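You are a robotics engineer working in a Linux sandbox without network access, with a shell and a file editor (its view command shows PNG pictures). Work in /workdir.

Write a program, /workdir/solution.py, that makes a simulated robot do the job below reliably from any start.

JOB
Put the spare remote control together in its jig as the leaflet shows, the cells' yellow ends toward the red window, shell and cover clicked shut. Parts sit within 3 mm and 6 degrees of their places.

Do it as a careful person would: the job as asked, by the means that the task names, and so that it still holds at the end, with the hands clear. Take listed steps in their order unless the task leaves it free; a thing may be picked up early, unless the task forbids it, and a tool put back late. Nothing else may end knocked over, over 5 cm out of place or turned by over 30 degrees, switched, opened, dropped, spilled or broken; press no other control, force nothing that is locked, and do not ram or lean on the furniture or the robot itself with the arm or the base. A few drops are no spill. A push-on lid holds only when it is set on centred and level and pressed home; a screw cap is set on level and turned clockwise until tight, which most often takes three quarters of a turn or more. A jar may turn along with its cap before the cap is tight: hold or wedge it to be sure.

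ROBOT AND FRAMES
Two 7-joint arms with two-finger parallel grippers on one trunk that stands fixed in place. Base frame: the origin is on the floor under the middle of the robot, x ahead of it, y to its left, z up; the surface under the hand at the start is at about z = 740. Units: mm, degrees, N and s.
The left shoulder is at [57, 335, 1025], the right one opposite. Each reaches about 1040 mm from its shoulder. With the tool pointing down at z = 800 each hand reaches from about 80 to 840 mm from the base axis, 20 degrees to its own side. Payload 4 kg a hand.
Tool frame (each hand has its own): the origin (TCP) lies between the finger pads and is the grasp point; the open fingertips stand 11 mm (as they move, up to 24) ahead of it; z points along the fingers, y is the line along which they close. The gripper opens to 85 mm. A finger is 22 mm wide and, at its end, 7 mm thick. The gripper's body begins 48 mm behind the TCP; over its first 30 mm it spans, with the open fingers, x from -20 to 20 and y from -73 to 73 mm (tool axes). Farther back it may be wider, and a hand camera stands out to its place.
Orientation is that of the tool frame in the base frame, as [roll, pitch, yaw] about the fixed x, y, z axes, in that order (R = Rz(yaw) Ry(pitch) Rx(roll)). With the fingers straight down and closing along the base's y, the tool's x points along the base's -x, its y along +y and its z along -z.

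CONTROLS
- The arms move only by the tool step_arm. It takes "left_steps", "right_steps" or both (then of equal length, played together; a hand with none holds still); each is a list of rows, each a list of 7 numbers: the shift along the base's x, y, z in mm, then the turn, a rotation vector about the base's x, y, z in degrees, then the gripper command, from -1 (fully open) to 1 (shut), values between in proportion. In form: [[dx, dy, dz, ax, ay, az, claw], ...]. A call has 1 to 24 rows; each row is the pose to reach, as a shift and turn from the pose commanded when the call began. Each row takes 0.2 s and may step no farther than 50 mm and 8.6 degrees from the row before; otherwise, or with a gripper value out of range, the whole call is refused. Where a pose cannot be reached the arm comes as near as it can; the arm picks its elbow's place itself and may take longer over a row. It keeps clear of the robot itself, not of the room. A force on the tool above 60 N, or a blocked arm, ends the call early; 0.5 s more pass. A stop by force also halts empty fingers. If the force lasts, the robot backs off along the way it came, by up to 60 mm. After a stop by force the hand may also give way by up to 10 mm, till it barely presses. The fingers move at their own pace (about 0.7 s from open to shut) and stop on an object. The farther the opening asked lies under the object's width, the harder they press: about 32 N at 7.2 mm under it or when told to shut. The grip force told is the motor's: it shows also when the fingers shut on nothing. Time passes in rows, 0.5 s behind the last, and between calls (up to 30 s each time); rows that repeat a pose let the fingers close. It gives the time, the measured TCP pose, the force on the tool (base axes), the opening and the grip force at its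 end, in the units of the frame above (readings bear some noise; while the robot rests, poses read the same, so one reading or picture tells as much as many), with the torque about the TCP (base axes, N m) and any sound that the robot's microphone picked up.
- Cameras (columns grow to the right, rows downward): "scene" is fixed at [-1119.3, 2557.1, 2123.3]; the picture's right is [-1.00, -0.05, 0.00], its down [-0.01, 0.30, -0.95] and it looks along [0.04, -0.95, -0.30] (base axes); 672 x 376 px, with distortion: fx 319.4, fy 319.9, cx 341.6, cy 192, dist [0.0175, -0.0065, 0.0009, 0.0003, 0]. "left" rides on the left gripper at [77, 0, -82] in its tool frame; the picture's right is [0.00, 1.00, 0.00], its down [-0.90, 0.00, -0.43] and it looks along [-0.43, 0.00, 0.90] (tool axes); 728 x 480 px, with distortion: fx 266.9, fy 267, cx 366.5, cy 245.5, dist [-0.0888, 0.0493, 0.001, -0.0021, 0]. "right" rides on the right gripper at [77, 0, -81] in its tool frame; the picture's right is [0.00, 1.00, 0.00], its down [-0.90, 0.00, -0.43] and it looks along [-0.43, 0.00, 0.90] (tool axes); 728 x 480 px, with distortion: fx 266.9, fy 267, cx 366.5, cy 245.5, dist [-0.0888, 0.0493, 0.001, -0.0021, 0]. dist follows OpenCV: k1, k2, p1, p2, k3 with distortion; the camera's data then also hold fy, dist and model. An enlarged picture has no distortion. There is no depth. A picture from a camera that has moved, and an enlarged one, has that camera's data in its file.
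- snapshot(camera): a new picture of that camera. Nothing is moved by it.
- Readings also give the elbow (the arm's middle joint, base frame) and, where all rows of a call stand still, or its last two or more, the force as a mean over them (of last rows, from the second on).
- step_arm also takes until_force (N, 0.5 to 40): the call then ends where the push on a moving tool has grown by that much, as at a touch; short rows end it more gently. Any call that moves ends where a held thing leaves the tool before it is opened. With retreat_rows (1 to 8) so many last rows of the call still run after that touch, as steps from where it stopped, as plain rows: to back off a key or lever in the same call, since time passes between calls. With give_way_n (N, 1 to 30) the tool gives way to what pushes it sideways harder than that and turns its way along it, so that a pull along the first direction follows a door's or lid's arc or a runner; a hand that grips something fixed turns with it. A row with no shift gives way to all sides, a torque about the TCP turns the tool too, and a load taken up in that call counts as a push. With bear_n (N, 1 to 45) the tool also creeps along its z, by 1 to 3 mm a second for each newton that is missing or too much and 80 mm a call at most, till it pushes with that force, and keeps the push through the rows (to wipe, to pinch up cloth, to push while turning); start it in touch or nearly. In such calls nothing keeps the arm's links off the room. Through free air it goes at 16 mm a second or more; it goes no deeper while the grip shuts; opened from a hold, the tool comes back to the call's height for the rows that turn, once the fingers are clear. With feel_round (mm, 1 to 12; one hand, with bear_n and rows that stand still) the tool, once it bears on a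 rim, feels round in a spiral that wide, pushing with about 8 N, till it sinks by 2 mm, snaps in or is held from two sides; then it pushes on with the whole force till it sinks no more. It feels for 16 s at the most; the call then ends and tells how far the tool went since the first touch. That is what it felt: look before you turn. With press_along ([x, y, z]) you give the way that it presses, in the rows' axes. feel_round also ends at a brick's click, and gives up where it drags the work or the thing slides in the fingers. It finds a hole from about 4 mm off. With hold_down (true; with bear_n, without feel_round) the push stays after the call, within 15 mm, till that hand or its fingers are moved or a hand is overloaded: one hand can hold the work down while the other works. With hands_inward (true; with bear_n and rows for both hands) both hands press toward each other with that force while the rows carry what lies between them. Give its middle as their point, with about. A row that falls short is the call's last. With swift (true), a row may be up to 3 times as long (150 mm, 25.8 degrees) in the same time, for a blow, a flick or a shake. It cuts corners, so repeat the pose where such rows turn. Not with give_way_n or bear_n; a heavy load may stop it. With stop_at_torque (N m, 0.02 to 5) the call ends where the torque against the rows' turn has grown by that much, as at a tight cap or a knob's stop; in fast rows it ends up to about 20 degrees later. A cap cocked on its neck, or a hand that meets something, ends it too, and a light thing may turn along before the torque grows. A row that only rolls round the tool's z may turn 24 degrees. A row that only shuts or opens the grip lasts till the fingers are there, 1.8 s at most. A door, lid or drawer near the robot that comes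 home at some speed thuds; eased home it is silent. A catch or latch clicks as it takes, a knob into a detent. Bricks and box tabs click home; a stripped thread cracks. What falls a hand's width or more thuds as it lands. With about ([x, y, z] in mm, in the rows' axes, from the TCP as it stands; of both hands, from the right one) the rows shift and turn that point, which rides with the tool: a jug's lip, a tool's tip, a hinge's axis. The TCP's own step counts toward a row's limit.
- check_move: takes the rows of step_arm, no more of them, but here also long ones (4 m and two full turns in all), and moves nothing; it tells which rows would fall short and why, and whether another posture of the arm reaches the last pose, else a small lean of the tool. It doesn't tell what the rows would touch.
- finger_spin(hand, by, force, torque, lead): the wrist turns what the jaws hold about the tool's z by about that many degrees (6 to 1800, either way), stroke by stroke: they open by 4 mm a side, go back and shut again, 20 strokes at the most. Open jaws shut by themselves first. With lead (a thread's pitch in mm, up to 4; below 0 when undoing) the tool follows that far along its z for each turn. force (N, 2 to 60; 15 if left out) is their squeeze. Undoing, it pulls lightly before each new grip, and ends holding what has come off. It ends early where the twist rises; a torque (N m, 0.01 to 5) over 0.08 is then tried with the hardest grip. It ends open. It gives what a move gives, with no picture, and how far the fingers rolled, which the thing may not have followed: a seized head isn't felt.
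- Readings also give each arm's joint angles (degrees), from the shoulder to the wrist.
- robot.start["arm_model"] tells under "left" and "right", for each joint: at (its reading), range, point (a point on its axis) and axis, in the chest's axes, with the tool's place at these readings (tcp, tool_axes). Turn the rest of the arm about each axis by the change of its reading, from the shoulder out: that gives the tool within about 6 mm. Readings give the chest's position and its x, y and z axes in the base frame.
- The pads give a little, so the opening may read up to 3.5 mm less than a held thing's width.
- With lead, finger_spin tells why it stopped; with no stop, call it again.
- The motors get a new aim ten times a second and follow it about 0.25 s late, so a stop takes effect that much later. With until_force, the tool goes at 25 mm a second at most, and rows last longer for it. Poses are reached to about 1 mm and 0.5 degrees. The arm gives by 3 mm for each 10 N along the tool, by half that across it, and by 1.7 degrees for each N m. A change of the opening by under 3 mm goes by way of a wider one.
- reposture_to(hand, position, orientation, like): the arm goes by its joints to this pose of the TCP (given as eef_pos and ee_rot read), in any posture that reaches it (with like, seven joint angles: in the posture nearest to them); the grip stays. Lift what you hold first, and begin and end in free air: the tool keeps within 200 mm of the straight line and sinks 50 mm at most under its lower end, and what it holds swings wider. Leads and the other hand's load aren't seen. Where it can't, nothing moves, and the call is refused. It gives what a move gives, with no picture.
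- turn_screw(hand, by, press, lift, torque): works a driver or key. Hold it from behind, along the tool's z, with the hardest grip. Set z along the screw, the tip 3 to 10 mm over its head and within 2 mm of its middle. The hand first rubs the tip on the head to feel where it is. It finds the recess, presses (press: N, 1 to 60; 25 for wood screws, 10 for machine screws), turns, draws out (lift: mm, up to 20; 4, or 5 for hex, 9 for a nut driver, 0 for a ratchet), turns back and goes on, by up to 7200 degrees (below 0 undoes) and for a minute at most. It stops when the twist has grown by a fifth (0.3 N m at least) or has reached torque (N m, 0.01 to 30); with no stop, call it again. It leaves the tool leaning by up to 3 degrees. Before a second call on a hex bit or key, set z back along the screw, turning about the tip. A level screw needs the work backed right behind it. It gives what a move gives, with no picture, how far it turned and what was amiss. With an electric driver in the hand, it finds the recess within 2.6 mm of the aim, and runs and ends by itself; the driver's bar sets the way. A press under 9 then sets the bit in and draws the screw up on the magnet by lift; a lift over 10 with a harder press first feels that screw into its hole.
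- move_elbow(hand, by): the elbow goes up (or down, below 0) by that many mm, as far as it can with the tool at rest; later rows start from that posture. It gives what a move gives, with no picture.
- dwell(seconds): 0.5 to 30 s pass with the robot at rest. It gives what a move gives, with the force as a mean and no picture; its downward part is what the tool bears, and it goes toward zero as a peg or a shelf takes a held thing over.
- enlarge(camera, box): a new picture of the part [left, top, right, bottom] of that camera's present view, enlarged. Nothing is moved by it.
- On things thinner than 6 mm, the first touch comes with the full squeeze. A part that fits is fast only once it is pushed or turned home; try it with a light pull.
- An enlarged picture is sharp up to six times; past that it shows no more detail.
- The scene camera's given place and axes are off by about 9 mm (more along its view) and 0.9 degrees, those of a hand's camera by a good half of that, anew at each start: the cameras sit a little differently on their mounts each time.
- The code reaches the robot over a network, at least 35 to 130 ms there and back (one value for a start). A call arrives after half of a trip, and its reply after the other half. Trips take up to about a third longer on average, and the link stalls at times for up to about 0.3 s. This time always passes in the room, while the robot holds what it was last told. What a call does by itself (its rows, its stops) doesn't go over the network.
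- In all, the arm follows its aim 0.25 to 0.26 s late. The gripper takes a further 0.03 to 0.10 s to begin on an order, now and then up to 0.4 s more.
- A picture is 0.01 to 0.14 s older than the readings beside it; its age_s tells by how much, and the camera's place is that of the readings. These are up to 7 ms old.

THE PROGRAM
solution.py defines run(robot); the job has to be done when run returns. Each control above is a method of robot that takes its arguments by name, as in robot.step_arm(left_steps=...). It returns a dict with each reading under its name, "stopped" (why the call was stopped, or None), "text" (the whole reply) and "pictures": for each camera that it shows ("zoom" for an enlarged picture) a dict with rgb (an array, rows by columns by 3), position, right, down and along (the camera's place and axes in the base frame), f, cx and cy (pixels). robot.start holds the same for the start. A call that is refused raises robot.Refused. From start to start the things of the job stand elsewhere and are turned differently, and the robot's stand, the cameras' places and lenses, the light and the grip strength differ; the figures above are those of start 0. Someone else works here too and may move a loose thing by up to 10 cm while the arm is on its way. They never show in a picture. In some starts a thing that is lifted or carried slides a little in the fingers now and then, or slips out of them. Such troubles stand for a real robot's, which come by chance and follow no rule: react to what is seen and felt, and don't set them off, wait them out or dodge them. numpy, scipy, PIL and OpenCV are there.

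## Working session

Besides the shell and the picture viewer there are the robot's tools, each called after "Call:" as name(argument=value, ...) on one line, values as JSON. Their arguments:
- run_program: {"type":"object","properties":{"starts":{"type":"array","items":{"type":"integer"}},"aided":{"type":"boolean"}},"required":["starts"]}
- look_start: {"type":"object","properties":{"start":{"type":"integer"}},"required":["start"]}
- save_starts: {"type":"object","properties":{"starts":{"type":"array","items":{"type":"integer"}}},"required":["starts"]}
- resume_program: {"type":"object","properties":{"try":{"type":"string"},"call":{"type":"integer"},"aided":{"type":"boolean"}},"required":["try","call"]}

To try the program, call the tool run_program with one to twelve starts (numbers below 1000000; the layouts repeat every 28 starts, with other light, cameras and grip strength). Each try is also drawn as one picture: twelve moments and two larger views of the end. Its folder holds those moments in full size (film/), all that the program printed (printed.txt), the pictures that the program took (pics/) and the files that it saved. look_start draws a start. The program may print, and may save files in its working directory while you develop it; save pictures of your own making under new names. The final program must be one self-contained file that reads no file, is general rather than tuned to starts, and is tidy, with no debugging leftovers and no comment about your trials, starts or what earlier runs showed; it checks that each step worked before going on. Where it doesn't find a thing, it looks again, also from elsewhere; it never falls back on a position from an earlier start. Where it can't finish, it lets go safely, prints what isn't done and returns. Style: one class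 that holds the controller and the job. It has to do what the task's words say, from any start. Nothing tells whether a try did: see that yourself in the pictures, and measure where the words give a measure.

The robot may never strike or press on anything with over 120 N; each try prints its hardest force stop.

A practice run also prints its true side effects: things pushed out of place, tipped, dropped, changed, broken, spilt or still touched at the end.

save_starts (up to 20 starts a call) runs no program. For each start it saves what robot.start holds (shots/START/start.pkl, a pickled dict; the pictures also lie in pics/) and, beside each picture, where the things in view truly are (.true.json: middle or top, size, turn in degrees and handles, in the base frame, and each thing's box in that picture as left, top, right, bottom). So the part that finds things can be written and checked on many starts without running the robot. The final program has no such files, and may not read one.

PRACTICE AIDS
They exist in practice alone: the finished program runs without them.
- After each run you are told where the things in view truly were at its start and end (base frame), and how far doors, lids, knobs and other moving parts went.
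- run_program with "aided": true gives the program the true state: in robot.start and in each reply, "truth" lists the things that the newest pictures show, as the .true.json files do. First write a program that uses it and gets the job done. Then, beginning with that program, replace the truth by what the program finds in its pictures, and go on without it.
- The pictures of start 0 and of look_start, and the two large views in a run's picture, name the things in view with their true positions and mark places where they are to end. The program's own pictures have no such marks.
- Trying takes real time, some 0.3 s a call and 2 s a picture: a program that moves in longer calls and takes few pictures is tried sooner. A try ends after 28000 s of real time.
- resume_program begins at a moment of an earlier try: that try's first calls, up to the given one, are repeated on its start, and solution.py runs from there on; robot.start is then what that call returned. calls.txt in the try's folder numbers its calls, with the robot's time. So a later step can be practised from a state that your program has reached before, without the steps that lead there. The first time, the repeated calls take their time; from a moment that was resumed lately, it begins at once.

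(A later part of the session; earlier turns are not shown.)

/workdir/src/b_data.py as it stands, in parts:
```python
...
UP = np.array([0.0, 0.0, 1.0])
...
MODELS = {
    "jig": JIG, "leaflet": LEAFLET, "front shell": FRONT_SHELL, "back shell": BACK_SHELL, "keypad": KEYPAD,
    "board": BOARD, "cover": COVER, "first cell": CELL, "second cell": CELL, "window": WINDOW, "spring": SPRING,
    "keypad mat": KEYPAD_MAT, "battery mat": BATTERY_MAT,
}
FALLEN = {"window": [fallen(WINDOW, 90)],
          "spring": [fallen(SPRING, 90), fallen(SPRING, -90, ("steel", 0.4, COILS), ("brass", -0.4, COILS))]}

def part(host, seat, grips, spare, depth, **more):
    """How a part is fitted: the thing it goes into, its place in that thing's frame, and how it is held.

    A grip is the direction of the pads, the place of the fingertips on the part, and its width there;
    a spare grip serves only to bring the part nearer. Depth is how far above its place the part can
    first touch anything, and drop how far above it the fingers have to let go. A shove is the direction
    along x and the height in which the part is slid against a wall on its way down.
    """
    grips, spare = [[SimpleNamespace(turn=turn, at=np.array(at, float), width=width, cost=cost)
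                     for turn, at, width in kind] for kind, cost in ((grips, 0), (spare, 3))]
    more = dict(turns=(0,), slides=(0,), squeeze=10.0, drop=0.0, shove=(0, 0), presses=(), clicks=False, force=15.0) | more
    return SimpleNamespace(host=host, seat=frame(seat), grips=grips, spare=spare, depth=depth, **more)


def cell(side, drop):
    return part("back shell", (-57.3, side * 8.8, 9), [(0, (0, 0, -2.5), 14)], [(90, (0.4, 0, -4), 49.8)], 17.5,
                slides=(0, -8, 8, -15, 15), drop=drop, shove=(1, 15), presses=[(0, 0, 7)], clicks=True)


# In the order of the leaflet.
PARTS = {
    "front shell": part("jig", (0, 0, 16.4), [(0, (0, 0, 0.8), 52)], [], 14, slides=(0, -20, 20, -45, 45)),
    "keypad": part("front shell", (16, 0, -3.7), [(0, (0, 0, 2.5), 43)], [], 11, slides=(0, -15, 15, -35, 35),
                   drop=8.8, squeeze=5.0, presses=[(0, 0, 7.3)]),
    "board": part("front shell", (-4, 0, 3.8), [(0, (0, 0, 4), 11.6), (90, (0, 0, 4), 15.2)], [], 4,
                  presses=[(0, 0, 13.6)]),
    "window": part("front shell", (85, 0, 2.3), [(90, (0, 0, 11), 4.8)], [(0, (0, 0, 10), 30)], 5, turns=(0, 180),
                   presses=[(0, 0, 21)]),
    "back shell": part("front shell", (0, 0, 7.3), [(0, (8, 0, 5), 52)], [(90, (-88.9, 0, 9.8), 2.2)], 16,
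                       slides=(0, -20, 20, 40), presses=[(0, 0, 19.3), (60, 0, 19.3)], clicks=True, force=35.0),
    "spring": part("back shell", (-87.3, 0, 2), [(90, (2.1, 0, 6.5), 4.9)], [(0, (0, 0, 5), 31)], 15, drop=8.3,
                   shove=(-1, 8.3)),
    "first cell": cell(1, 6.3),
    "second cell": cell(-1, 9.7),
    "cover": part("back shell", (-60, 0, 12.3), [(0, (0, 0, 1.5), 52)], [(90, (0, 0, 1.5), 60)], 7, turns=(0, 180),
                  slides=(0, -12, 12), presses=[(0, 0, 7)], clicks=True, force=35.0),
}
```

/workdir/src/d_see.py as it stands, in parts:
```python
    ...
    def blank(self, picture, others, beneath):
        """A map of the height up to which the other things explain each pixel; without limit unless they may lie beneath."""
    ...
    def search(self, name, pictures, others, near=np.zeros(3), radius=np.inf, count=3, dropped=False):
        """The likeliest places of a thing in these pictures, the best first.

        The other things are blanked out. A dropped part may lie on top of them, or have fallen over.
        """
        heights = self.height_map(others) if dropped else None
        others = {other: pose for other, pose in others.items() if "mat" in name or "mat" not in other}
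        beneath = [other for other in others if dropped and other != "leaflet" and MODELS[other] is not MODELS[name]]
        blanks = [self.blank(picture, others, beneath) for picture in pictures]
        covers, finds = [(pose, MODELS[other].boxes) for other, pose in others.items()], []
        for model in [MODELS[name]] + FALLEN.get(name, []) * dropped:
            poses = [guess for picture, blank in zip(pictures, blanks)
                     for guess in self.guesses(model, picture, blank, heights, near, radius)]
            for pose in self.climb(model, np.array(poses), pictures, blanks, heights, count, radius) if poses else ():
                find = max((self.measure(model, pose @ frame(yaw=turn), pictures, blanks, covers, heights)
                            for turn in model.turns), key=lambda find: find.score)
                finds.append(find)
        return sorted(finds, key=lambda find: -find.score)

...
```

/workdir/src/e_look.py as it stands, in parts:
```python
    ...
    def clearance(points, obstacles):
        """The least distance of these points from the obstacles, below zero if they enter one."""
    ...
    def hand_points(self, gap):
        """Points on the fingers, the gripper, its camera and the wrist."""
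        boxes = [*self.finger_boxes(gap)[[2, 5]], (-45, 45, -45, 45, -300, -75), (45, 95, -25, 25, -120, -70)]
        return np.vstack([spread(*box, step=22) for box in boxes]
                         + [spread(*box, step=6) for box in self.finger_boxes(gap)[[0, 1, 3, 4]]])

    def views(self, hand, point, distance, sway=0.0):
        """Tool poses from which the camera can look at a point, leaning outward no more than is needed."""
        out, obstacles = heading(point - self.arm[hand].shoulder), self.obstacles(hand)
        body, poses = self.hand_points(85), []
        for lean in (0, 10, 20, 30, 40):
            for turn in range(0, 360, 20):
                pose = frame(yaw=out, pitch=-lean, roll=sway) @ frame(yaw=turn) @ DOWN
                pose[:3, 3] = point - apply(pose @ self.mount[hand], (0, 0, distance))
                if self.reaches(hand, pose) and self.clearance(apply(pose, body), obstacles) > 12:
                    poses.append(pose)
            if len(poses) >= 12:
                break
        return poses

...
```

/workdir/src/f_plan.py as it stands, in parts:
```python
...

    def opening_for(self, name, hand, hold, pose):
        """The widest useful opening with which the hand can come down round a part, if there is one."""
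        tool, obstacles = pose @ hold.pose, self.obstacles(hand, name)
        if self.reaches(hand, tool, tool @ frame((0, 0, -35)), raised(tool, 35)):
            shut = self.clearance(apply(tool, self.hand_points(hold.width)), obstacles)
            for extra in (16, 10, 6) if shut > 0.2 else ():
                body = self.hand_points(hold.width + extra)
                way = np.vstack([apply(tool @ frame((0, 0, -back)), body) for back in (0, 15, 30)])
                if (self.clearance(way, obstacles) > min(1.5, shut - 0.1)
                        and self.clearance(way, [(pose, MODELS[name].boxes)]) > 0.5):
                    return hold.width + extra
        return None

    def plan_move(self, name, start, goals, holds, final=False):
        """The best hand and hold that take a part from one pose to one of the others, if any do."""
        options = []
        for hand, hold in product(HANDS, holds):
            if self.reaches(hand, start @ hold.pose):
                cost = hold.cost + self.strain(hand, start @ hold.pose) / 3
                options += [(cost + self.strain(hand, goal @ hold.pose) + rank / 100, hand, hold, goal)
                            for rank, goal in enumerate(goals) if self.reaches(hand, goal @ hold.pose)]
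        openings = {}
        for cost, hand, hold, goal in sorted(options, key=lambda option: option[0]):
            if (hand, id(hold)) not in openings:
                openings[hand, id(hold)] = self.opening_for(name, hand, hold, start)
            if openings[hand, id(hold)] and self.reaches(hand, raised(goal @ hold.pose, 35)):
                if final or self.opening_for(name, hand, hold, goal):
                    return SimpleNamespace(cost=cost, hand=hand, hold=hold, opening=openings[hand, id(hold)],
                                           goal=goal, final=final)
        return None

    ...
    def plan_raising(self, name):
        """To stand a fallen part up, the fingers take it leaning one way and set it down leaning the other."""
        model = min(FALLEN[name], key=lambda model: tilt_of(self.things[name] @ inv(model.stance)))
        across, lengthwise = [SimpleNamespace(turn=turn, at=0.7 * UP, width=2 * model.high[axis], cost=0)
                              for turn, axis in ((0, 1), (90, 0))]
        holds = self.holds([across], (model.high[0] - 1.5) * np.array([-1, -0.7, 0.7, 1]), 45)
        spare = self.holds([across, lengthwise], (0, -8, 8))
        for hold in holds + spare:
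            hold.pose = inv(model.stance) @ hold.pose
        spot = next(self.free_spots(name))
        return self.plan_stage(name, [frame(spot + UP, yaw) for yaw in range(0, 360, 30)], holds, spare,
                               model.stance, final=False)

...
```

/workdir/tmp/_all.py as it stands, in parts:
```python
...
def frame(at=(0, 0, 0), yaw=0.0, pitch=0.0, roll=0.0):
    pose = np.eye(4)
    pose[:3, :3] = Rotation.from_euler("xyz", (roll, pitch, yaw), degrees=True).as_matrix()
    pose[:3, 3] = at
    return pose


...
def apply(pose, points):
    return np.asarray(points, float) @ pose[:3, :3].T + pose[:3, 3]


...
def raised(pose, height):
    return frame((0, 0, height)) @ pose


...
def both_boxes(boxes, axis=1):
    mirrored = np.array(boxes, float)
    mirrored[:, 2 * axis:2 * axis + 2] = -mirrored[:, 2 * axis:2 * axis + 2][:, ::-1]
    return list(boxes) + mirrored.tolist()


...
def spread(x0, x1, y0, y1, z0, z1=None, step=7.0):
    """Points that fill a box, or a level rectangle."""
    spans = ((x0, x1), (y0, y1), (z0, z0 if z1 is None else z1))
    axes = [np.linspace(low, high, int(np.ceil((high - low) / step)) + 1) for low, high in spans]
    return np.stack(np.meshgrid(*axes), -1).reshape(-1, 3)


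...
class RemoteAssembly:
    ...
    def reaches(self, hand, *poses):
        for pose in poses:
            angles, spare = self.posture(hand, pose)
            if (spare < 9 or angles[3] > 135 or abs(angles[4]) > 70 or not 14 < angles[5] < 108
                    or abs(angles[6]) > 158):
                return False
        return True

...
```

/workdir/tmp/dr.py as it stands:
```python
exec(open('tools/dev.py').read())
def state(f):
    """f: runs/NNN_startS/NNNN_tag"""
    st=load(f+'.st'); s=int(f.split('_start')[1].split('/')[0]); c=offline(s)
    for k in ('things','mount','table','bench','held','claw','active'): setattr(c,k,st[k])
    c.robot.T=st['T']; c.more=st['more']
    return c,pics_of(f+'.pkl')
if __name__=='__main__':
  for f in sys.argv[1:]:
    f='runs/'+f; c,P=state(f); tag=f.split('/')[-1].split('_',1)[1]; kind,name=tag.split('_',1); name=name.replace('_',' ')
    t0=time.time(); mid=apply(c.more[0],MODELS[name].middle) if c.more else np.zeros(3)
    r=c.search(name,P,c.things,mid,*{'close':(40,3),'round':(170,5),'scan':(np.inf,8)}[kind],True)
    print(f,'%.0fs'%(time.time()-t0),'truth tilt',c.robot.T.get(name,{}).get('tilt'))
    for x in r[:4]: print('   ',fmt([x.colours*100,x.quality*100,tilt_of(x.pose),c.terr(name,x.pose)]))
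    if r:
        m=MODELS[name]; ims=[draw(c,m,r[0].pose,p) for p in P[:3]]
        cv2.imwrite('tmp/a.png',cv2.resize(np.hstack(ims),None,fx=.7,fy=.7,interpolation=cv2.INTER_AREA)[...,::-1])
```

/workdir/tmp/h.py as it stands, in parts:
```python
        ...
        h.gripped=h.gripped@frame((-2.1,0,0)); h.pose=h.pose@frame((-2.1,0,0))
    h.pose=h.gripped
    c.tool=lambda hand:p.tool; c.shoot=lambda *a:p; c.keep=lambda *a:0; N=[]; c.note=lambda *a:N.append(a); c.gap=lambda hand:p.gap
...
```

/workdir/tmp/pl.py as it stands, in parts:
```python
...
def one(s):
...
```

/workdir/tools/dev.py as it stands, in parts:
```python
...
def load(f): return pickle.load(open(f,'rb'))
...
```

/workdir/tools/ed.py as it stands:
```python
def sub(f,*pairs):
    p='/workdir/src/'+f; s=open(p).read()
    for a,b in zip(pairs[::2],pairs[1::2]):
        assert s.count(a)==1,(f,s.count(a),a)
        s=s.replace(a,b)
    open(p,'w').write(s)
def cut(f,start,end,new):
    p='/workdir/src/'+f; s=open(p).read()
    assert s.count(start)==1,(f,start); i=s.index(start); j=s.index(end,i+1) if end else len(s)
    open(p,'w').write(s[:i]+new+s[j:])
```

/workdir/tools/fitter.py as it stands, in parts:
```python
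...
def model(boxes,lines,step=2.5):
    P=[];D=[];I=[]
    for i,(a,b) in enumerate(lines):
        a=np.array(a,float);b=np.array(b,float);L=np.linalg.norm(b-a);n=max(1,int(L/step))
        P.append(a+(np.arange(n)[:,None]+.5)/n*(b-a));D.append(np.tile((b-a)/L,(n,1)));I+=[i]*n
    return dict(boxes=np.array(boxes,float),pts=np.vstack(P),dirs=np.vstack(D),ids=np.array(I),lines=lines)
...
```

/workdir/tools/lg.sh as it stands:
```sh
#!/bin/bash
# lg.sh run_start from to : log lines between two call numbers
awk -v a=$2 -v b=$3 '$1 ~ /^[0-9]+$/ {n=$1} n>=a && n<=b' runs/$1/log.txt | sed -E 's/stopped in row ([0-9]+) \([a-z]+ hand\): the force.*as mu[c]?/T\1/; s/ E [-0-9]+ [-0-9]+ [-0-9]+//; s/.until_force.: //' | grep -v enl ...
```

View /workdir/tmp/a.png

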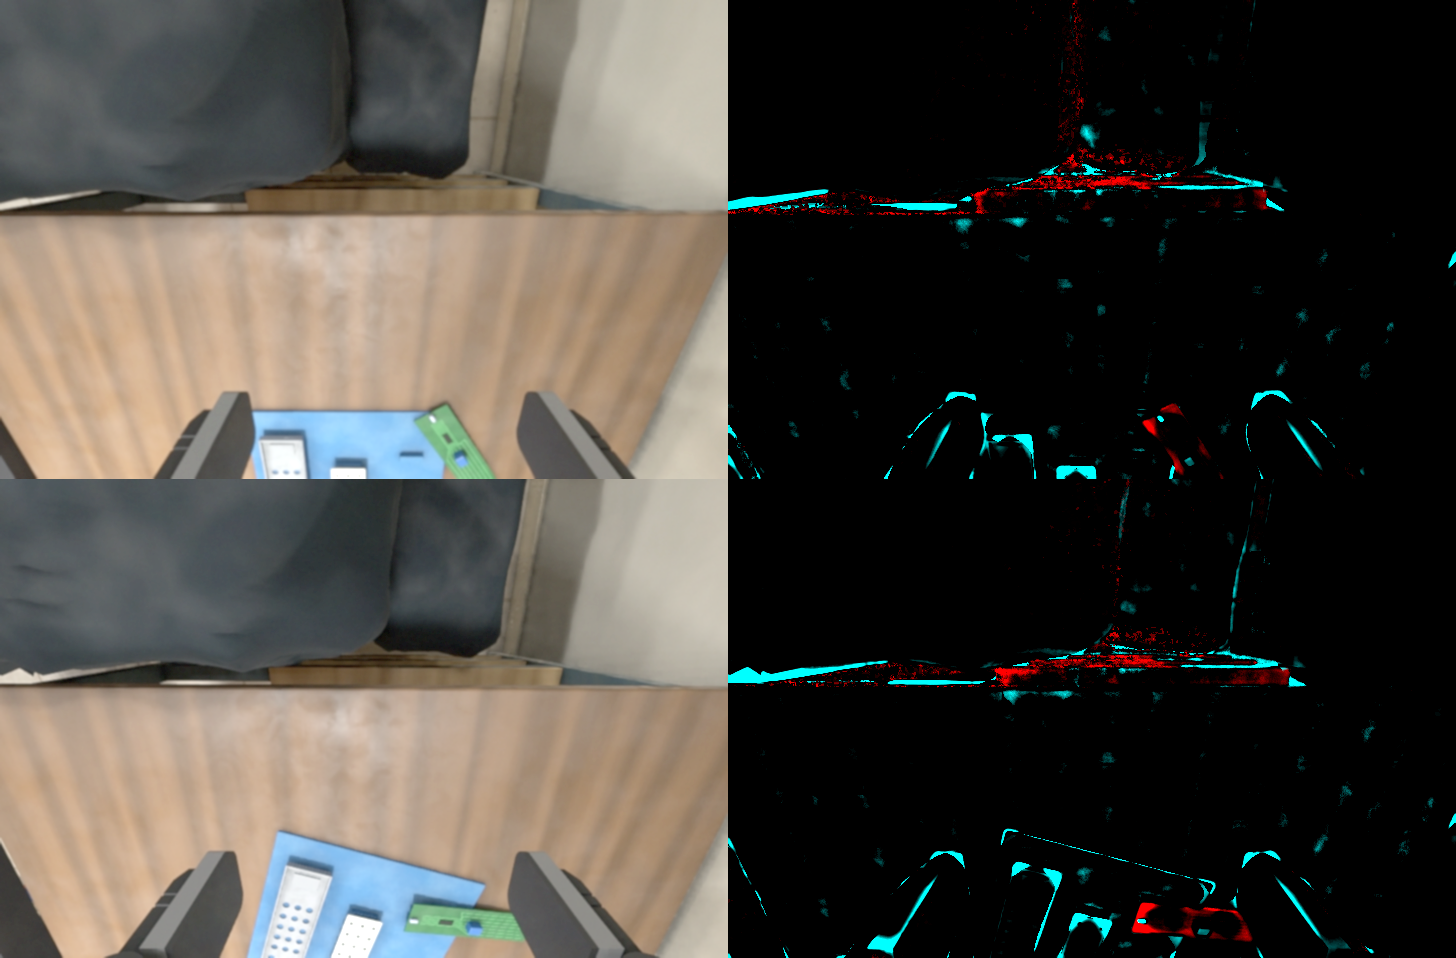

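```bash
cd /workdir; export OMP_NUM_THREADS=1; sed -i 's/    h.pose=h.gripped$/    h.pose=h.gripped; h.upward=getattr(h,"upward",UP)/' tmp/h.py; python3 tmp/h.py spring '02?'
```

```text
020_start28/0300_held_spring [-0.5 0.0 0.0 0.0 -0.0 -0.1] 0.77 [-0.4 0.9 0.5 -0.2 0.0 -0.5] 0.80 -> [-0.5 0.0 0.0 0.0 -0.0 -0.1] T [-1.5 0.9 -1.4 0.4 16.0]
020_start28/0302_held_spring [-0.5 1.0 0.0 -0.9 -0.0 -0.1] 0.40 [-0.5 0.8 0.5 -0.7 -0.2 -0.5] 0.50 -> [-0.5 1.0 0.0 -0.9 -0.0 -0.1] T [-0.3 -0.1 -2.3 0.2 2.0]
020_start28/0325_held_spring [0.1 -0.2 0.0 0.1 0.1 0.2] 0.55 [0.0 -1.3 -2.3 0.8 0.2 0.3] 0.58 -> [0.0 -1.3 -2.3 0.8 0.2 0.3] T [-0.7 -0.0 -0.5 0.4 0.0]
020_start28/0328_held_spring [0.1 0.1 -0.0 -0.0 -0.0 0.1] 0.47 [-0.0 0.1 0.1 0.1 0.1 0.5] 0.51 -> [0.1 0.1 -0.0 -0.0 -0.0 0.1] T [0.2 1.3 0.1 -0.2 0.0]
020_start30/0321_held_spring [-0.3 0.6 0.0 -0.3 -0.0 -0.1] 0.50 [-0.2 1.7 -2.0 -0.7 -0.0 -0.2] 0.50 -> [-0.3 0.6 0.0 -0.3 -0.0 -0.1] T [-0.5 -1.4 -0.0 0.2 0.0]
020_start30/0325_held_spring [-0.3 0.3 0.0 -0.1 -0.0 -0.1] 0.50 [-0.3 0.2 0.2 -0.3 -0.0 -0.2] 0.50 -> [-0.3 0.3 0.0 -0.1 -0.0 -0.1] T [-0.4 1.4 0.8 0.3 1.0]
020_start32/0344_held_spring [0.4 -1.2 0.0 0.4 -0.1 0.2] 0.73 [0.4 -0.8 0.9 0.2 -0.1 0.2] 0.79 -> [0.4 -1.2 0.0 0.4 -0.1 0.2] T [1.9 0.1 -0.6 0.4 1.0]
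020_start32/0348_held_spring [0.2 -0.8 0.0 0.4 0.1 0.2] 0.56 [0.2 -0.7 0.6 0.4 0.1 0.4] 0.62 -> [0.2 -0.8 0.0 0.4 0.1 0.2] T [0.9 1.2 -0.6 0.0 2.0]
025_start37/0507_held_spring [-0.4 0.9 0.0 -0.4 -0.1 -0.1] 0.80 [-0.3 1.9 -1.8 -0.9 -0.2 -0.3] 0.80 -> [-0.4 0.9 0.0 -0.4 -0.1 -0.1] T [-1.3 -0.6 0.2 0.4 1.0]
025_start38/0382_held_spring [0.2 0.2 -0.0 -0.0 0.0 -0.0] 0.57 [0.3 1.5 -0.4 -1.1 0.2 0.3] 0.62 -> [0.2 0.2 -0.0 -0.0 0.0 -0.0] T [-1.0 -0.1 0.1 0.5 0.0]
025_start38/0386_held_spring [0.0 0.3 0.0 -0.1 0.1 0.0] 0.67 [0.0 0.3 -0.0 -0.2 0.2 0.1] 0.72 -> [0.0 0.3 0.0 -0.1 0.1 0.0] T [-1.2 -1.1 0.0 0.1 1.0]
025_start38/0408_held_spring [-0.0 -0.2 0.0 0.1 -0.0 0.0] 0.41 [-0.3 -2.7 -5.0 1.0 -0.2 0.3] 0.50 -> [-0.3 -2.7 -5.0 1.0 -0.2 0.3] T [-1.3 -0.6 -0.2 0.1 1.0]
025_start38/0411_held_spring [-0.1 -0.1 0.0 0.0 -0.0 0.0] 0.35 [-0.1 -2.5 -4.9 0.8 0.0 0.1] 0.50 -> [-0.1 -2.5 -4.9 0.8 0.0 0.1] T [0.0 0.7 -0.3 -0.2 1.0]
025_start40/0388_held_spring [-0.4 0.1 0.0 0.4 -0.0 0.1] 0.36 [-0.5 -0.5 -1.7 1.9 -0.1 0.4] 0.40 -> [-0.5 -0.5 -1.7 1.9 -0.1 0.4] T [0.5 0.3 0.3 -0.6 2.0]
025_start40/0392_held_spring [-0.4 0.2 0.0 0.1 -0.0 0.0] 0.46 [-0.1 -1.0 -2.4 0.4 -0.1 -1.0] 0.46 -> [-0.4 0.2 0.0 0.1 -0.0 0.0] T [-0.3 1.1 -0.6 -0.1 2.0]
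025_start41/0381_held_spring [-0.2 0.4 0.0 -0.2 0.0 0.0] 0.58 [-0.2 0.1 0.6 0.0 0.1 0.2] 0.60 -> [-0.2 0.4 0.0 -0.2 0.0 0.0] T [-0.6 -0.0 0.2 -0.1 0.0]
025_start41/0519_held_spring [-0.3 0.3 0.0 -0.2 -0.0 0.0] 0.32 [0.4 0.4 -6.0 0.0 0.1 0.2] 0.30 -> [-0.3 0.3 0.0 -0.2 -0.0 0.0] T [-0.3 0.6 -0.5 0.1 4.0]
025_start41/0521_held_spring [-0.3 0.1 0.0 -0.1 -0.0 -0.1] 0.32 [-0.2 -0.3 0.6 -0.3 -0.1 -0.2] 0.26 -> [-0.3 0.1 0.0 -0.1 -0.0 -0.1] T [-0.2 1.5 0.1 -0.1 2.0]
025_start42/0596_held_spring [0.2 0.1 0.0 -0.1 -0.0 0.1] 0.39 [0.9 0.6 -2.7 0.9 0.1 0.4] 0.40 -> [0.2 0.1 0.0 -0.1 -0.0 0.1] T [0.5 0.5 1.9 178.5 14.0]
025_start42/0602_held_spring [0.8 -1.0 -0.0 1.0 0.0 -0.0] 0.41 [0.5 -1.2 -0.7 -0.5 0.1 0.9] 0.45 -> [0.8 -1.0 -0.0 1.0 0.0 -0.0] T [0.7 0.4 2.2 179.3 11.0]
```

View /workdir/tmp/a.png

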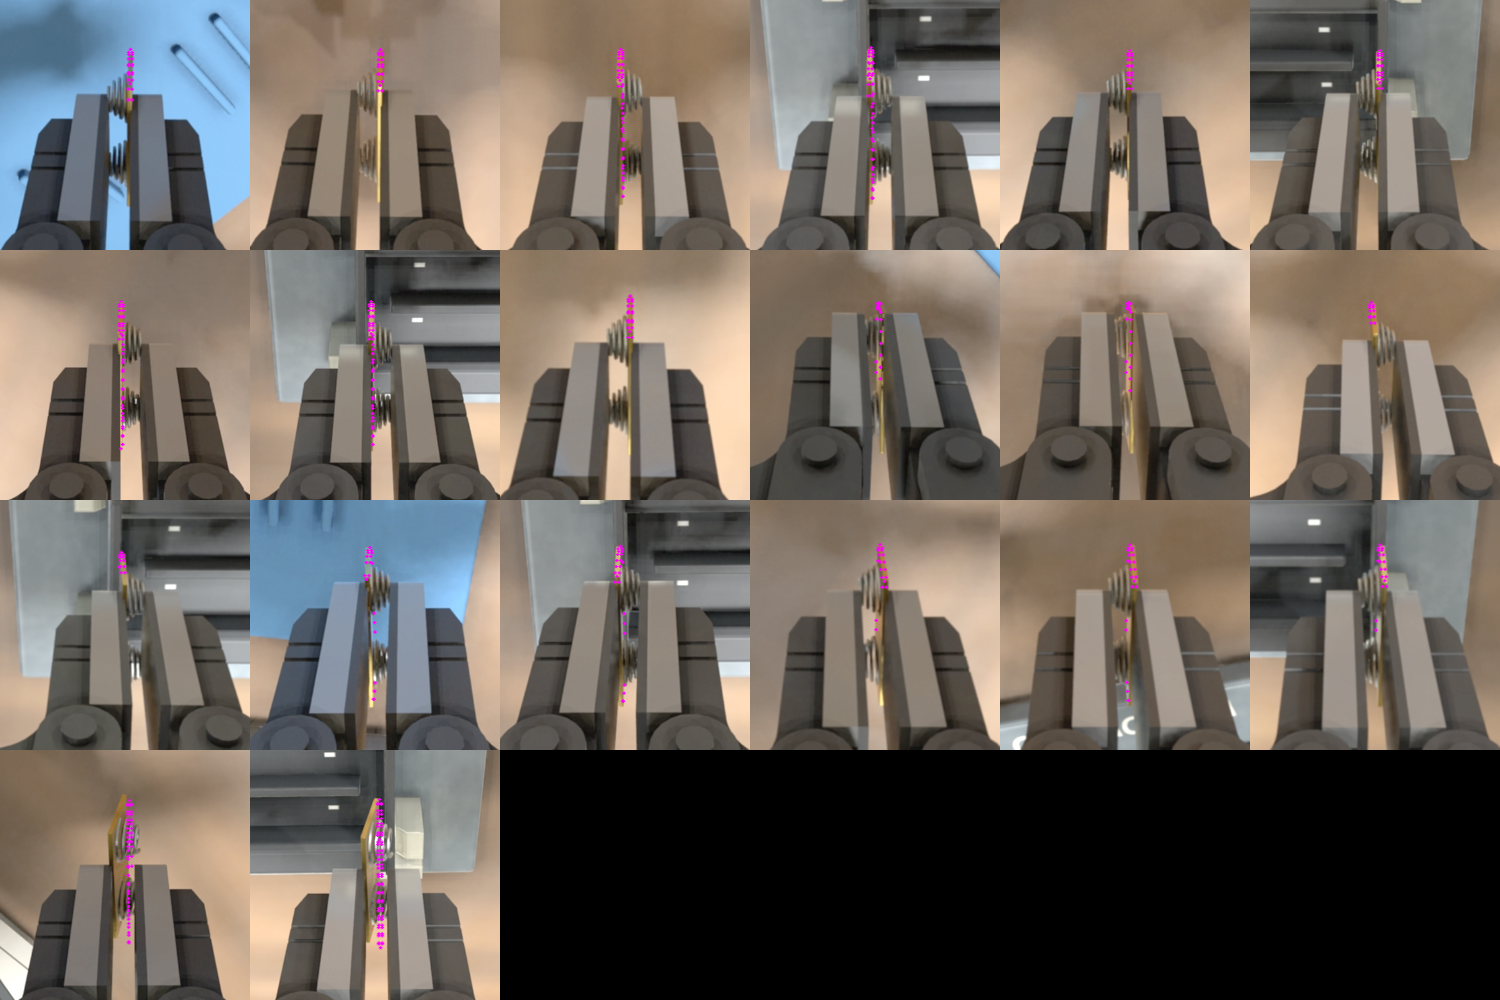

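```bash
cd /workdir; export OMP_NUM_THREADS=1; cat > tmp/e.py <<'EOF'
exec(open('tools/ed.py').read())
sub('d_see.py','''        beneath = [other for other in others if dropped and other != "leaflet" and MODELS[other] is not MODELS[name]]
        blanks = [self.blank(picture, others, beneath) for picture in pictures]
''','''        alike = {other: pose for other, pose in others.items() if name in GREY + MATS or other not in GREY}
        beneath = [other for other in others if dropped and other != "leaflet" and MODELS[other] is not MODELS[name]]
        blanks = [self.blank(picture, alike, beneath) for picture in pictures]
''','''if "mat" in name or "mat" not in other}''','''if name in MATS or other not in MATS}''')
sub('b_data.py','''FALLEN = {''','''GREY, MATS = ("front shell", "back shell", "keypad", "cover"), ("keypad mat", "battery mat")
FALLEN = {''')
cut('b_data.py','def part(host','def cell(','''def grips_of(entries, rise, cost=0.0):
    """Each entry is the direction of the pads, the place of the fingertips on a part, and its width there.

    Each grip comes a second time, higher up, for when something low is in the way.
    """
    return [SimpleNamespace(turn=turn, at=np.add(at, (0, 0, up)), width=width, cost=cost + 2.5 * (up > 0))
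            for turn, at, width in entries for up in (0, rise)]


def part(host, seat, grips, spare, depth, sure, rise=3.2, **more):
    """How a part is fitted: the thing it goes into, its place in that thing's frame, and how it is held.

    A spare grip serves only to bring the part nearer. Depth is how far above its place the part can
    first touch anything, and drop how far above it the fingers have to let go. A shove is the direction
    along x and the height in which the part is slid against a wall on its way down. A find that
    scores as much as sure is taken without looking further.
    """
    more = dict(turns=(0,), slides=(0,), squeeze=10.0, drop=0.0, shove=(0, 0), presses=(), clicks=False,
                force=15.0) | more
    return SimpleNamespace(host=host, seat=frame(seat), grips=grips_of(grips, rise), spare=grips_of(spare, rise, 3),
                           depth=depth, sure=sure, **more)


''')
cut('b_data.py','def cell(',None,'''def cell(side, drop):
    return part("back shell", (-57.3, side * 8.8, 9), [(0, (0, 0, -2.5), 14)], [(90, (0.4, 0, -4), 49.8)], 17.5, 0.6,
                rise=1.5, slides=(0, -8, 8, -15, 15, -22, 22), drop=drop, shove=(1, 15), presses=[(0, 0, 7)],
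                clicks=True)


# In the order of the leaflet.
PARTS = {
    "front shell": part("jig", (0, 0, 16.4), [(0, (0, 0, 0.8), 52)], [], 14, 0.8, slides=(0, -20, 20, -45, 45)),
    "keypad": part("front shell", (16, 0, -3.7), [(0, (0, 0, 2.5), 43)], [], 11, 0.82,
                   slides=(0, -15, 15, -30, 30, -45, 45), drop=8.8, squeeze=5.0, presses=[(0, 0, 7.3)]),
    "board": part("front shell", (-4, 0, 3.8), [(0, (0, 0, 4), 11.6), (90, (0, 0, 4), 15.2)], [], 4, 0.62,
                  presses=[(0, 0, 13.6)]),
    "window": part("front shell", (85, 0, 2.3), [(90, (0, 0, 11), 4.8)], [(0, (0, 0, 10), 30)], 5, 0.68,
                   turns=(0, 180), presses=[(0, 0, 21)]),
    "back shell": part("front shell", (0, 0, 7.3), [(0, (8, 0, 5), 52)], [(90, (-88.9, 0, 9.8), 2.2)], 16, 0.6,
                       slides=(0, -20, 20, 40), presses=[(0, 0, 19.3), (60, 0, 19.3)], clicks=True, force=35.0),
    "spring": part("back shell", (-87.3, 0, 2), [(90, (2.1, 0, 6.5), 4.9)], [(0, (0, 0, 5), 31)], 15, 0.52,
                   drop=8.3, shove=(-1, 8.3)),
    "first cell": cell(1, 6.3),
    "second cell": cell(-1, 9.7),
    "cover": part("back shell", (-60, 0, 12.3), [(0, (0, 0, 1.5), 52)], [(90, (0, 0, 1.5), 60)], 7, 0.8,
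                  turns=(0, 180), slides=(0, -12, 12), presses=[(0, 0, 7)], clicks=True, force=35.0),
}


''')
sub('e_look.py','''    def views(self''','''    def tip_points(self, opening, width):
        """Points that fill the space through which the fingertips close."""
        tip = self.tip(width)
        return np.vstack([spread(*box, step=2.2) for box in
                          both_boxes([(-11, 11, width / 2, opening / 2 + 7, tip - 2, tip)])])

    def views(self''')
cut('f_plan.py','    def opening_for','    def plan_move','''    def opening_for(self, name, hand, hold, pose):
        """The widest useful opening with which the hand can come down round a part, if there is one."""
        tool, obstacles = pose @ hold.pose, self.obstacles(hand, name)
        if self.reaches(hand, tool, tool @ frame((0, 0, -35)), raised(tool, 35)):
            least = min(1.5, self.clearance(apply(tool, self.tip_points(hold.width, hold.width)), obstacles) - 0.3)
            for opening in hold.width + np.array([16, 10, 6] if least > -0.1 else []):
                if self.clearance(apply(tool, self.tip_points(opening, hold.width)), obstacles) > max(0.1, least):
                    body = self.hand_points(opening)
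                    way = np.vstack([apply(tool @ frame((0, 0, -back)), body) for back in (0, 15, 30)])
                    if (self.clearance(way, obstacles) > max(0.1, least)
                            and self.clearance(way, [(pose, MODELS[name].boxes)]) > 0.5):
                        return opening
        return None

''')
sub('f_plan.py','''        across, lengthwise = [SimpleNamespace(turn=turn, at=0.7 * UP, width=2 * model.high[axis], cost=0)
                              for turn, axis in ((0, 1), (90, 0))]
        holds = self.holds([across], ''','''        grips = grips_of([(0, 0.7 * UP, 2 * model.high[1]), (90, 0.7 * UP, 2 * model.high[0])], 2.2)
        holds = self.holds(grips[:1], ''','self.holds([across, lengthwise], (0, -8, 8))','self.holds(grips, (0, -8, 8))')
EOF
python3 tmp/e.py; cat tmp/pr.py; cat tmp/pl.py; sed -n 1,12p src/f_plan.py; grep -n "SPRING\b" src/*.py | head; python3 -c "
exec(open('tools/dev.py').read())
for n,ms in FALLEN.items():
  for m in ms: print(n,m.low,m.high,m.boxes)"
```

```text
exec(open('tmp/pl.py').read().split('def one')[0])
def one(a):
    s,n,k=a
    c,T=world(s); rng=np.random.default_rng(s*7+k)
    order=list(PARTS)
    for m in order[:order.index(n)]: c.things[m]=c.seat(m)
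    seat=c.seat(n); start=c.things.pop(n,frame((150,150,0))@seat)
    M=FALLEN[n][k%len(FALLEN[n])]
    for _ in range(100):
        u=rng.random(); p=start[:3,3]*(1-u)+seat[:3,3]*u+rng.normal(size=3)*25
        P=frame((p[0],p[1],800),rng.random()*360)@M.stance
        h=c.height_over_support(n,P); P=raised(P,-h)
        if c.clearance(apply(raised(P,0.3),MODELS[n].bulk),c.obstacles('left',n))>0 and P[2,3]<760: break
    c.things[n]=P; o=f'{s:2d} {n} at {P[:3,3].round()} '
    lean=lambda r:'%s%.0f/%.0f c%.1f'%(r.hand[0].upper(),180-tilt_of((c.things[n]@r.hold.pose)),r.hold.width,r.cost)
    t0=time.time()
    for k in range(4):
        try: r=c.plan(n)
        except Setback as e: o+=f'XXX {e}'; break
        o+=lean(r)+f'(tilt {tilt_of(r.goal):.0f}) > '; c.things[n]=r.goal
        if r.final: break
    return o+f' {time.time()-t0:.0f}s'
from multiprocessing import Pool
if __name__=='__main__':
    with Pool(2) as p: print('\n'.join(p.map(one,[(s,n,k) for s in range(0,28,4) for n in FALLEN for k in range(2)])))
exec(open('tools/dev.py').read())
def world(s):
    c=offline(s); T={}; truth({'truth':truths(s)},T)
    for f in glob.glob(f'runs/*_start{s}/truth.pkl'):
        t=load(f)
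        if isinstance(t,dict) and len(t)>len(T): T=t
    if 'jig' not in T: T['jig']=dict(centre=[T['leaflet']['centre'][0]-295,T['leaflet']['centre'][1],755],yaw=-90)
    c.things={n:tpose(n,t) for n,t in T.items() if n in MODELS}
    J=c.things['jig']; c.things['leaflet']=frame((J[0,3]+195,J[1,3],740),-90); c.bench=(J[1,3]-625,J[1,3]+625)
    return c,T
def one(s):
    c,T=world(s); o=f'{s:2d}'
    for n,p in PARTS.items():
        if n not in c.things: c.things[n]=c.seat(n); continue
        if T[n]['tilt'] and 'cell' not in n: c.things[n]=raised(c.things[n],3)
        lean=lambda r:'%s%.0f/%.0f'%(r.hand[0].upper(),180-tilt_of(r.hold.pose),r.hold.width)
        t0=time.time(); w=''
        for k in range(3):
            try: r=c.plan(n)
            except Setback: w+=f'XXX{c.things[n][:2,3]}'; break
            w+=lean(r)+'>'; c.things[n]=r.goal
            if r.final: break
        if k or 'X' in w or r.cost>4.5: o+=f' {n}:{w}({time.time()-t0:.0f}s)'
        c.things[n]=c.seat(n)
    return o
from multiprocessing import Pool
if __name__=='__main__':
    with Pool(2) as p: print('\n'.join(p.map(one,range(28))))
    # ------------------------------------------------------------------ planning

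    def seat(self, name):
        """Where a part belongs, going by where its host was last measured."""
        host = PARTS[name].host
        place = self.things[host]
        height = self.table if host == "jig" else self.seat(host)[2, 3]
        return frame((*place[:2, 3], height), heading(place[:3, 0])) @ PARTS[name].seat

    def holds(self, grips, slides, best_lean=0):
        """The ways to hold a part, each with a cost: its grip and the tool's pose in the part's frame."""
        holds, leans = [], [lean for lean in range(-65, 66, 5) if abs(abs(lean) - best_lean) <= 40 - best_lean / 2]
src/b_data.py:67:SPRING = shape(
src/b_data.py:103:    "board": BOARD, "cover": COVER, "first cell": CELL, "second cell": CELL, "window": WINDOW, "spring": SPRING,
src/b_data.py:108:          "spring": [fallen(SPRING, 90), fallen(SPRING, -90, ("steel", 0.4, COILS), ("brass", -0.4, COILS))]}
window [-10.5 -15.    0. ] [10.5 15.   4.8] [[-10.5  10.5 -15.   15.    0.    4.8]]
spring [ -6.75 -15.5    0.  ] [ 6.75 15.5   2.8 ] [[ -6.75   6.75 -15.5   15.5    2.     2.8 ]
 [ -3.25   3.75   5.3   12.3    0.     2.  ]
 [ -3.25   3.75 -12.3   -5.3    0.     2.  ]]
spring [ -6.75 -15.5    0.  ] [ 6.75 15.5   2.8 ] [[ -6.75   6.75 -15.5   15.5    0.     0.8 ]
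 [ -3.75   3.25   5.3   12.3    0.8    2.8 ]
 [ -3.75   3.25 -12.3   -5.3    0.8    2.8 ]]
```

```bash
cd /workdir; tools/lg.sh 025_start42 586 606; grep -h "grip spring" runs/*/notes.txt; python3 - <<'EOF'
import pickle,glob
for f in sorted(glob.glob('runs/025_start4[12]/*.st'))+sorted(glob.glob('runs/025_start37/*spring.st')):
    t=pickle.load(open(f,'rb'))['T'].get('spring')
    if t and t['tilt']>3 and ('spring' in f or 'close' in f): print(f,t)
EOF
```

```text
## seen spring [0.8 0.68 1.4 [2.5 -1.4 2.0 179.6 0.0]]
## plan spring right 10.0 4.9 20.9 True 1.2
587 t1266 repo r 0 P 746.1 -93.8 807.6 R -173.1 7.6 -118.0 g 85.2 F 0 0 -1 J 19 63 2 47 -2 60 -137  
588 t1267 step r 2 P 764.4 -103.7 808.8 R 178.5 9.5 -124.8 g 21.2 F -1 -0 0 J 14 70 -1 30 -7 74 -138  
## hover spring [-0.2 -0.7 -0.4 0.2 -0.0 0.4] 0.53
590 t1270 step r 9 P 766.5 -96.1 776.1 R 178.6 9.6 -124.7 g 21.2 F 1 -0 -1 J 15 73 -1 30 -7 71 -138 {6} 
591 t1271 step r 3 P 766.3 -96.5 775.1 R 178.6 9.6 -124.7 g 21.2 F 0 0 -0 J 15 73 -1 30 -7 71 -138  
## miss [0.3 -0.9 -0.4] 30.0
592 t1272 step r 3 P 766.2 -97.4 775.2 R 178.6 9.6 -124.7 g 21.2 F 0 0 0 J 15 73 -1 30 -7 71 -138  
## miss [0.4 0.0 -0.5] 30.2
593 t1273 step r 3 P 766.0 -98.1 775.3 R 178.6 9.6 -124.7 g 6.7 F 0 0 1 J 15 73 -1 30 -7 71 -138  
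594 t1275 step r 5 P 766.0 -98.1 775.4 R 178.6 9.6 -124.7 g 5.7 F -0 1 -0 J 15 72 -1 30 -7 71 -138  
## grip spring [0.8 0.1 -0.9 -0.0 0.2 0.0] 5.7
595 t1276 step r 4 P 767.1 -97.3 809.3 R 178.6 9.6 -124.7 g 5.7 F 0 1 -1 J 15 71 -0 28 -7 75 -138  
## held spring [0.2 0.0 -0.0 0.0 -0.0 0.1] 0.48 [0.3 -0.1 -6.2 0.1 0.1 0.6] 0.57 5.7
597 t1278 step r 2 P 766.6 -97.5 834.9 R 178.6 9.6 -124.7 g 5.7 F 0 0 -1 J 15 70 -0 25 -7 78 -139  
## refused 35
## refused 18
598 t1283 repo r 0 P 767.1 -97.1 834.9 R -170.7 3.2 -44.4 g 5.7 F 1 -0 0 J 15 70 -2 25 -6 79 -59  
599 t1287 repo r 0 P 766.7 -97.0 835.2 R -173.1 -7.0 19.0 g 5.7 F 0 -1 -0 J 15 70 -1 26 -6 78 5  
600 t1295 repo r 0 P 767.3 -96.9 834.9 R 170.5 0.1 155.0 g 5.7 F -0 1 0 J 15 71 -2 24 -6 79 140  
601 t1298 step r 9 P 630.9 35.3 832.7 R 180.0 9.6 179.3 g 5.7 F -0 0 0 J 36 56 2 58 5 59 142  
## held spring [0.2 0.6 0.0 -0.6 0.0 -0.0] 0.52 [0.1 1.6 -10.7 -1.2 0.4 -0.1] 0.67 5.7
603 t1299 step r 2 P 629.6 32.5 826.7 R -179.7 10.9 -179.9 g 5.7 F -0 1 0 J 36 55 2 61 6 56 142  
604 t1300 step r 3 P 628.3 33.6 827.2 R -179.7 10.9 -179.9 g 5.7 F 0 0 0 J 36 55 2 61 6 56 142  
## miss [0.3 -0.4 -0.6] 60.9
605 t1301 step r 2 P 628.8 33.3 825.8 R -178.8 11.6 -179.7 g 5.7 F -0 -0 0 J 37 55 3 61 7 56 141  
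606 t1302 step r 2 P 628.7 33.0 826.7 R -179.4 10.6 -179.9 g 5.7 F -1 1 -0 J 36 55 2 60 6 56 142  
309 grip spring [-0.52 -0.50 0.67 -0.12 -0.09 -0.02] 5.5
198 grip spring [0.1 0.2 0.2 0.1 0.0 0.2] 5.8
201 grip spring [0.4 -0.4 -0.0 -0.1 -0.1 0.0] 5.4
216 grip spring [0.7 -0.0 -0.1 0.1 -0.1 -0.3] 5.2
298 grip spring [-0.4 -1.0 -0.4 0.3 0.1 -0.1] 5.5
323 grip spring [-0.6 0.1 -0.5 0.0 -0.0 -0.0] 5.5
319 grip spring [-0.4 -0.2 0.0 -0.2 0.1 -0.1] 5.0
342 grip spring [-0.6 0.1 -0.7 0.1 0.1 -0.0] 5.7
505 grip spring [-0.6 0.5 -0.3 0.0 -0.1 0.1] 5.1
380 grip spring [-0.1 -0.6 0.1 0.1 -0.0 0.0] 5.4
406 grip spring [1.1 -0.5 -0.5 -0.1 -0.0 -0.1] 5.2
386 grip spring [-0.3 0.1 -0.1 0.2 -0.2 -0.0] 5.8
379 grip spring [-0.2 0.1 0.3 -0.0 -0.2 -0.0] 5.7
517 grip spring [0.0 -0.2 -0.1 -0.1 0.3 0.1] 5.6
574 grip spring [-0.3 0.2 0.0 -0.1 -0.1 -0.2] 5.2
594 grip spring [0.8 0.1 -0.9 -0.0 0.2 0.0] 5.7
runs/025_start41/0519_held_spring.st {'name': 'spring contact', 'centre': [478.0, -50.0, 783.0], 'size': [5.0, 31.0, 14.0], 'yaw': -101.0, 'tilt': 4, 'foot_top_z': [776.0, 790.0]}
runs/025_start41/0534_set_spring.st {'name': 'spring contact', 'centre': [580.0, 29.0, 775.0], 'size': [5.0, 31.0, 14.0], 'yaw': 0.0, 'tilt': 90, 'foot_top_z': [770.0, 781.0]}
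runs/025_start41/0543_close_first_cell.st {'name': 'spring contact', 'centre': [580.0, 29.0, 775.0], 'size': [5.0, 31.0, 14.0], 'yaw': 0.0, 'tilt': 90, 'foot_top_z': [770.0, 781.0]}
runs/025_start41/0556_close_first_cell.st {'name': 'spring contact', 'centre': [580.0, 29.0, 775.0], 'size': [5.0, 31.0, 14.0], 'yaw': 0.0, 'tilt': 90, 'foot_top_z': [770.0, 781.0]}
runs/025_start41/0574_close_first_cell.st {'name': 'spring contact', 'centre': [580.0, 29.0, 775.0], 'size': [5.0, 31.0, 14.0], 'yaw': 0.0, 'tilt': 90, 'foot_top_z': [770.0, 781.0]}
runs/025_start41/0598_close_first_cell.st {'name': 'spring contact', 'centre': [580.0, 29.0, 775.0], 'size': [5.0, 31.0, 14.0], 'yaw': -55.0, 'tilt': 90, 'foot_top_z': [773.0, 778.0]}
runs/025_start41/0606_close_first_cell.st {'name': 'spring contact', 'centre': [580.0, 29.0, 775.0], 'size': [5.0, 31.0, 14.0], 'yaw': -55.0, 'tilt': 90, 'foot_top_z': [773.0, 778.0]}
runs/025_start41/0632_close_first_cell.st {'name': 'spring contact', 'centre': [580.0, 29.0, 775.0], 'size': [5.0, 31.0, 14.0], 'yaw': -55.0, 'tilt': 90, 'foot_top_z': [773.0, 778.0]}
runs/025_start41/0729_close_first_cell.st {'name': 'spring contact', 'centre': [579.0, 27.0, 775.0], 'size': [5.0, 31.0, 14.0], 'yaw': -14.0, 'tilt': 90, 'foot_top_z': [773.0, 778.0]}
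runs/025_start41/0822_close_first_cell.st {'name': 'spring contact', 'centre': [578.0, 26.0, 776.0], 'size': [5.0, 31.0, 14.0], 'yaw': 180.0, 'tilt': 90, 'foot_top_z': [771.0, 780.0]}
runs/025_start42/0596_held_spring.st {'name': 'spring contact', 'centre': [765.0, -97.0, 781.0], 'size': [5.0, 31.0, 14.0], 'yaw': 147.0, 'tilt': 14, 'foot_top_z': [774.0, 788.0]}
runs/025_start42/0602_held_spring.st {'name': 'spring contact', 'centre': [630.0, 36.0, 804.0], 'size': [5.0, 31.0, 14.0], 'yaw': 90.0, 'tilt': 11, 'foot_top_z': [797.0, 811.0]}
runs/025_start42/0617_set_spring.st {'name': 'spring contact', 'centre': [630.0, 29.0, 776.0], 'size': [5.0, 31.0, 14.0], 'yaw': 180.0, 'tilt': 91, 'foot_top_z': [767.0, 785.0]}
runs/025_start42/0627_close_first_cell.st {'name': 'spring contact', 'centre': [630.0, 29.0, 776.0], 'size': [5.0, 31.0, 14.0], 'yaw': 180.0, 'tilt': 91, 'foot_top_z': [767.0, 785.0]}
runs/025_start42/0647_close_first_cell.st {'name': 'spring contact', 'centre': [630.0, 29.0, 776.0], 'size': [5.0, 31.0, 14.0], 'yaw': 180.0, 'tilt': 91, 'foot_top_z': [767.0, 785.0]}
runs/025_start42/0665_close_first_cell.st {'name': 'spring contact', 'centre': [630.0, 29.0, 776.0], 'size': [5.0, 31.0, 14.0], 'yaw': 180.0, 'tilt': 91, 'foot_top_z': [767.0, 785.0]}
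runs/025_start42/0733_close_first_cell.st {'name': 'spring contact', 'centre': [630.0, 28.0, 777.0], 'size': [5.0, 31.0, 14.0], 'yaw': -3.0, 'tilt': 92, 'foot_top_z': [766.0, 789.0]}
runs/025_start42/0751_close_first_cell.st {'name': 'spring contact', 'centre': [630.0, 28.0, 777.0], 'size': [5.0, 31.0, 14.0], 'yaw': -3.0, 'tilt': 92, 'foot_top_z': [766.0, 789.0]}
runs/025_start42/0856_close_first_cell.st {'name': 'spring contact', 'centre': [630.0, 29.0, 775.0], 'size': [5.0, 31.0, 14.0], 'yaw': 94.0, 'tilt': 90, 'foot_top_z': [773.0, 778.0]}
runs/025_start42/0959_close_first_cell.st {'name': 'spring contact', 'centre': [631.0, 29.0, 776.0], 'size': [5.0, 31.0, 14.0], 'yaw': 0.0, 'tilt': 90, 'foot_top_z': [766.0, 786.0]}
runs/025_start37/0521_close_spring.st {'name': 'spring contact', 'centre': [700.0, 97.0, 743.0], 'size': [5.0, 31.0, 14.0], 'yaw': 45.0, 'tilt': 90, 'foot_top_z': [740.0, 745.0]}
runs/025_start37/0530_round_spring.st {'name': 'spring contact', 'centre': [700.0, 97.0, 743.0], 'size': [5.0, 31.0, 14.0], 'yaw': 45.0, 'tilt': 90, 'foot_top_z': [740.0, 745.0]}
runs/025_start37/0540_close_spring.st {'name': 'spring contact', 'centre': [700.0, 97.0, 743.0], 'size': [5.0, 31.0, 14.0], 'yaw': 45.0, 'tilt': 90, 'foot_top_z': [740.0, 745.0]}
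runs/025_start37/0549_close_spring.st {'name': 'spring contact', 'centre': [700.0, 97.0, 743.0], 'size': [5.0, 31.0, 14.0], 'yaw': 45.0, 'tilt': 90, 'foot_top_z': [740.0, 745.0]}
runs/025_start37/0558_close_spring.st {'name': 'spring contact', 'centre': [700.0, 97.0, 743.0], 'size': [5.0, 31.0, 14.0], 'yaw': 45.0, 'tilt': 90, 'foot_top_z': [740.0, 745.0]}
runs/025_start37/0567_close_spring.st {'name': 'spring contact', 'centre': [700.0, 97.0, 743.0], 'size': [5.0, 31.0, 14.0], 'yaw': 45.0, 'tilt': 90, 'foot_top_z': [740.0, 745.0]}
runs/025_start37/0576_close_spring.st {'name': 'spring contact', 'centre': [700.0, 97.0, 743.0], 'size': [5.0, 31.0, 14.0], 'yaw': 45.0, 'tilt': 90, 'foot_top_z': [740.0, 745.0]}
```

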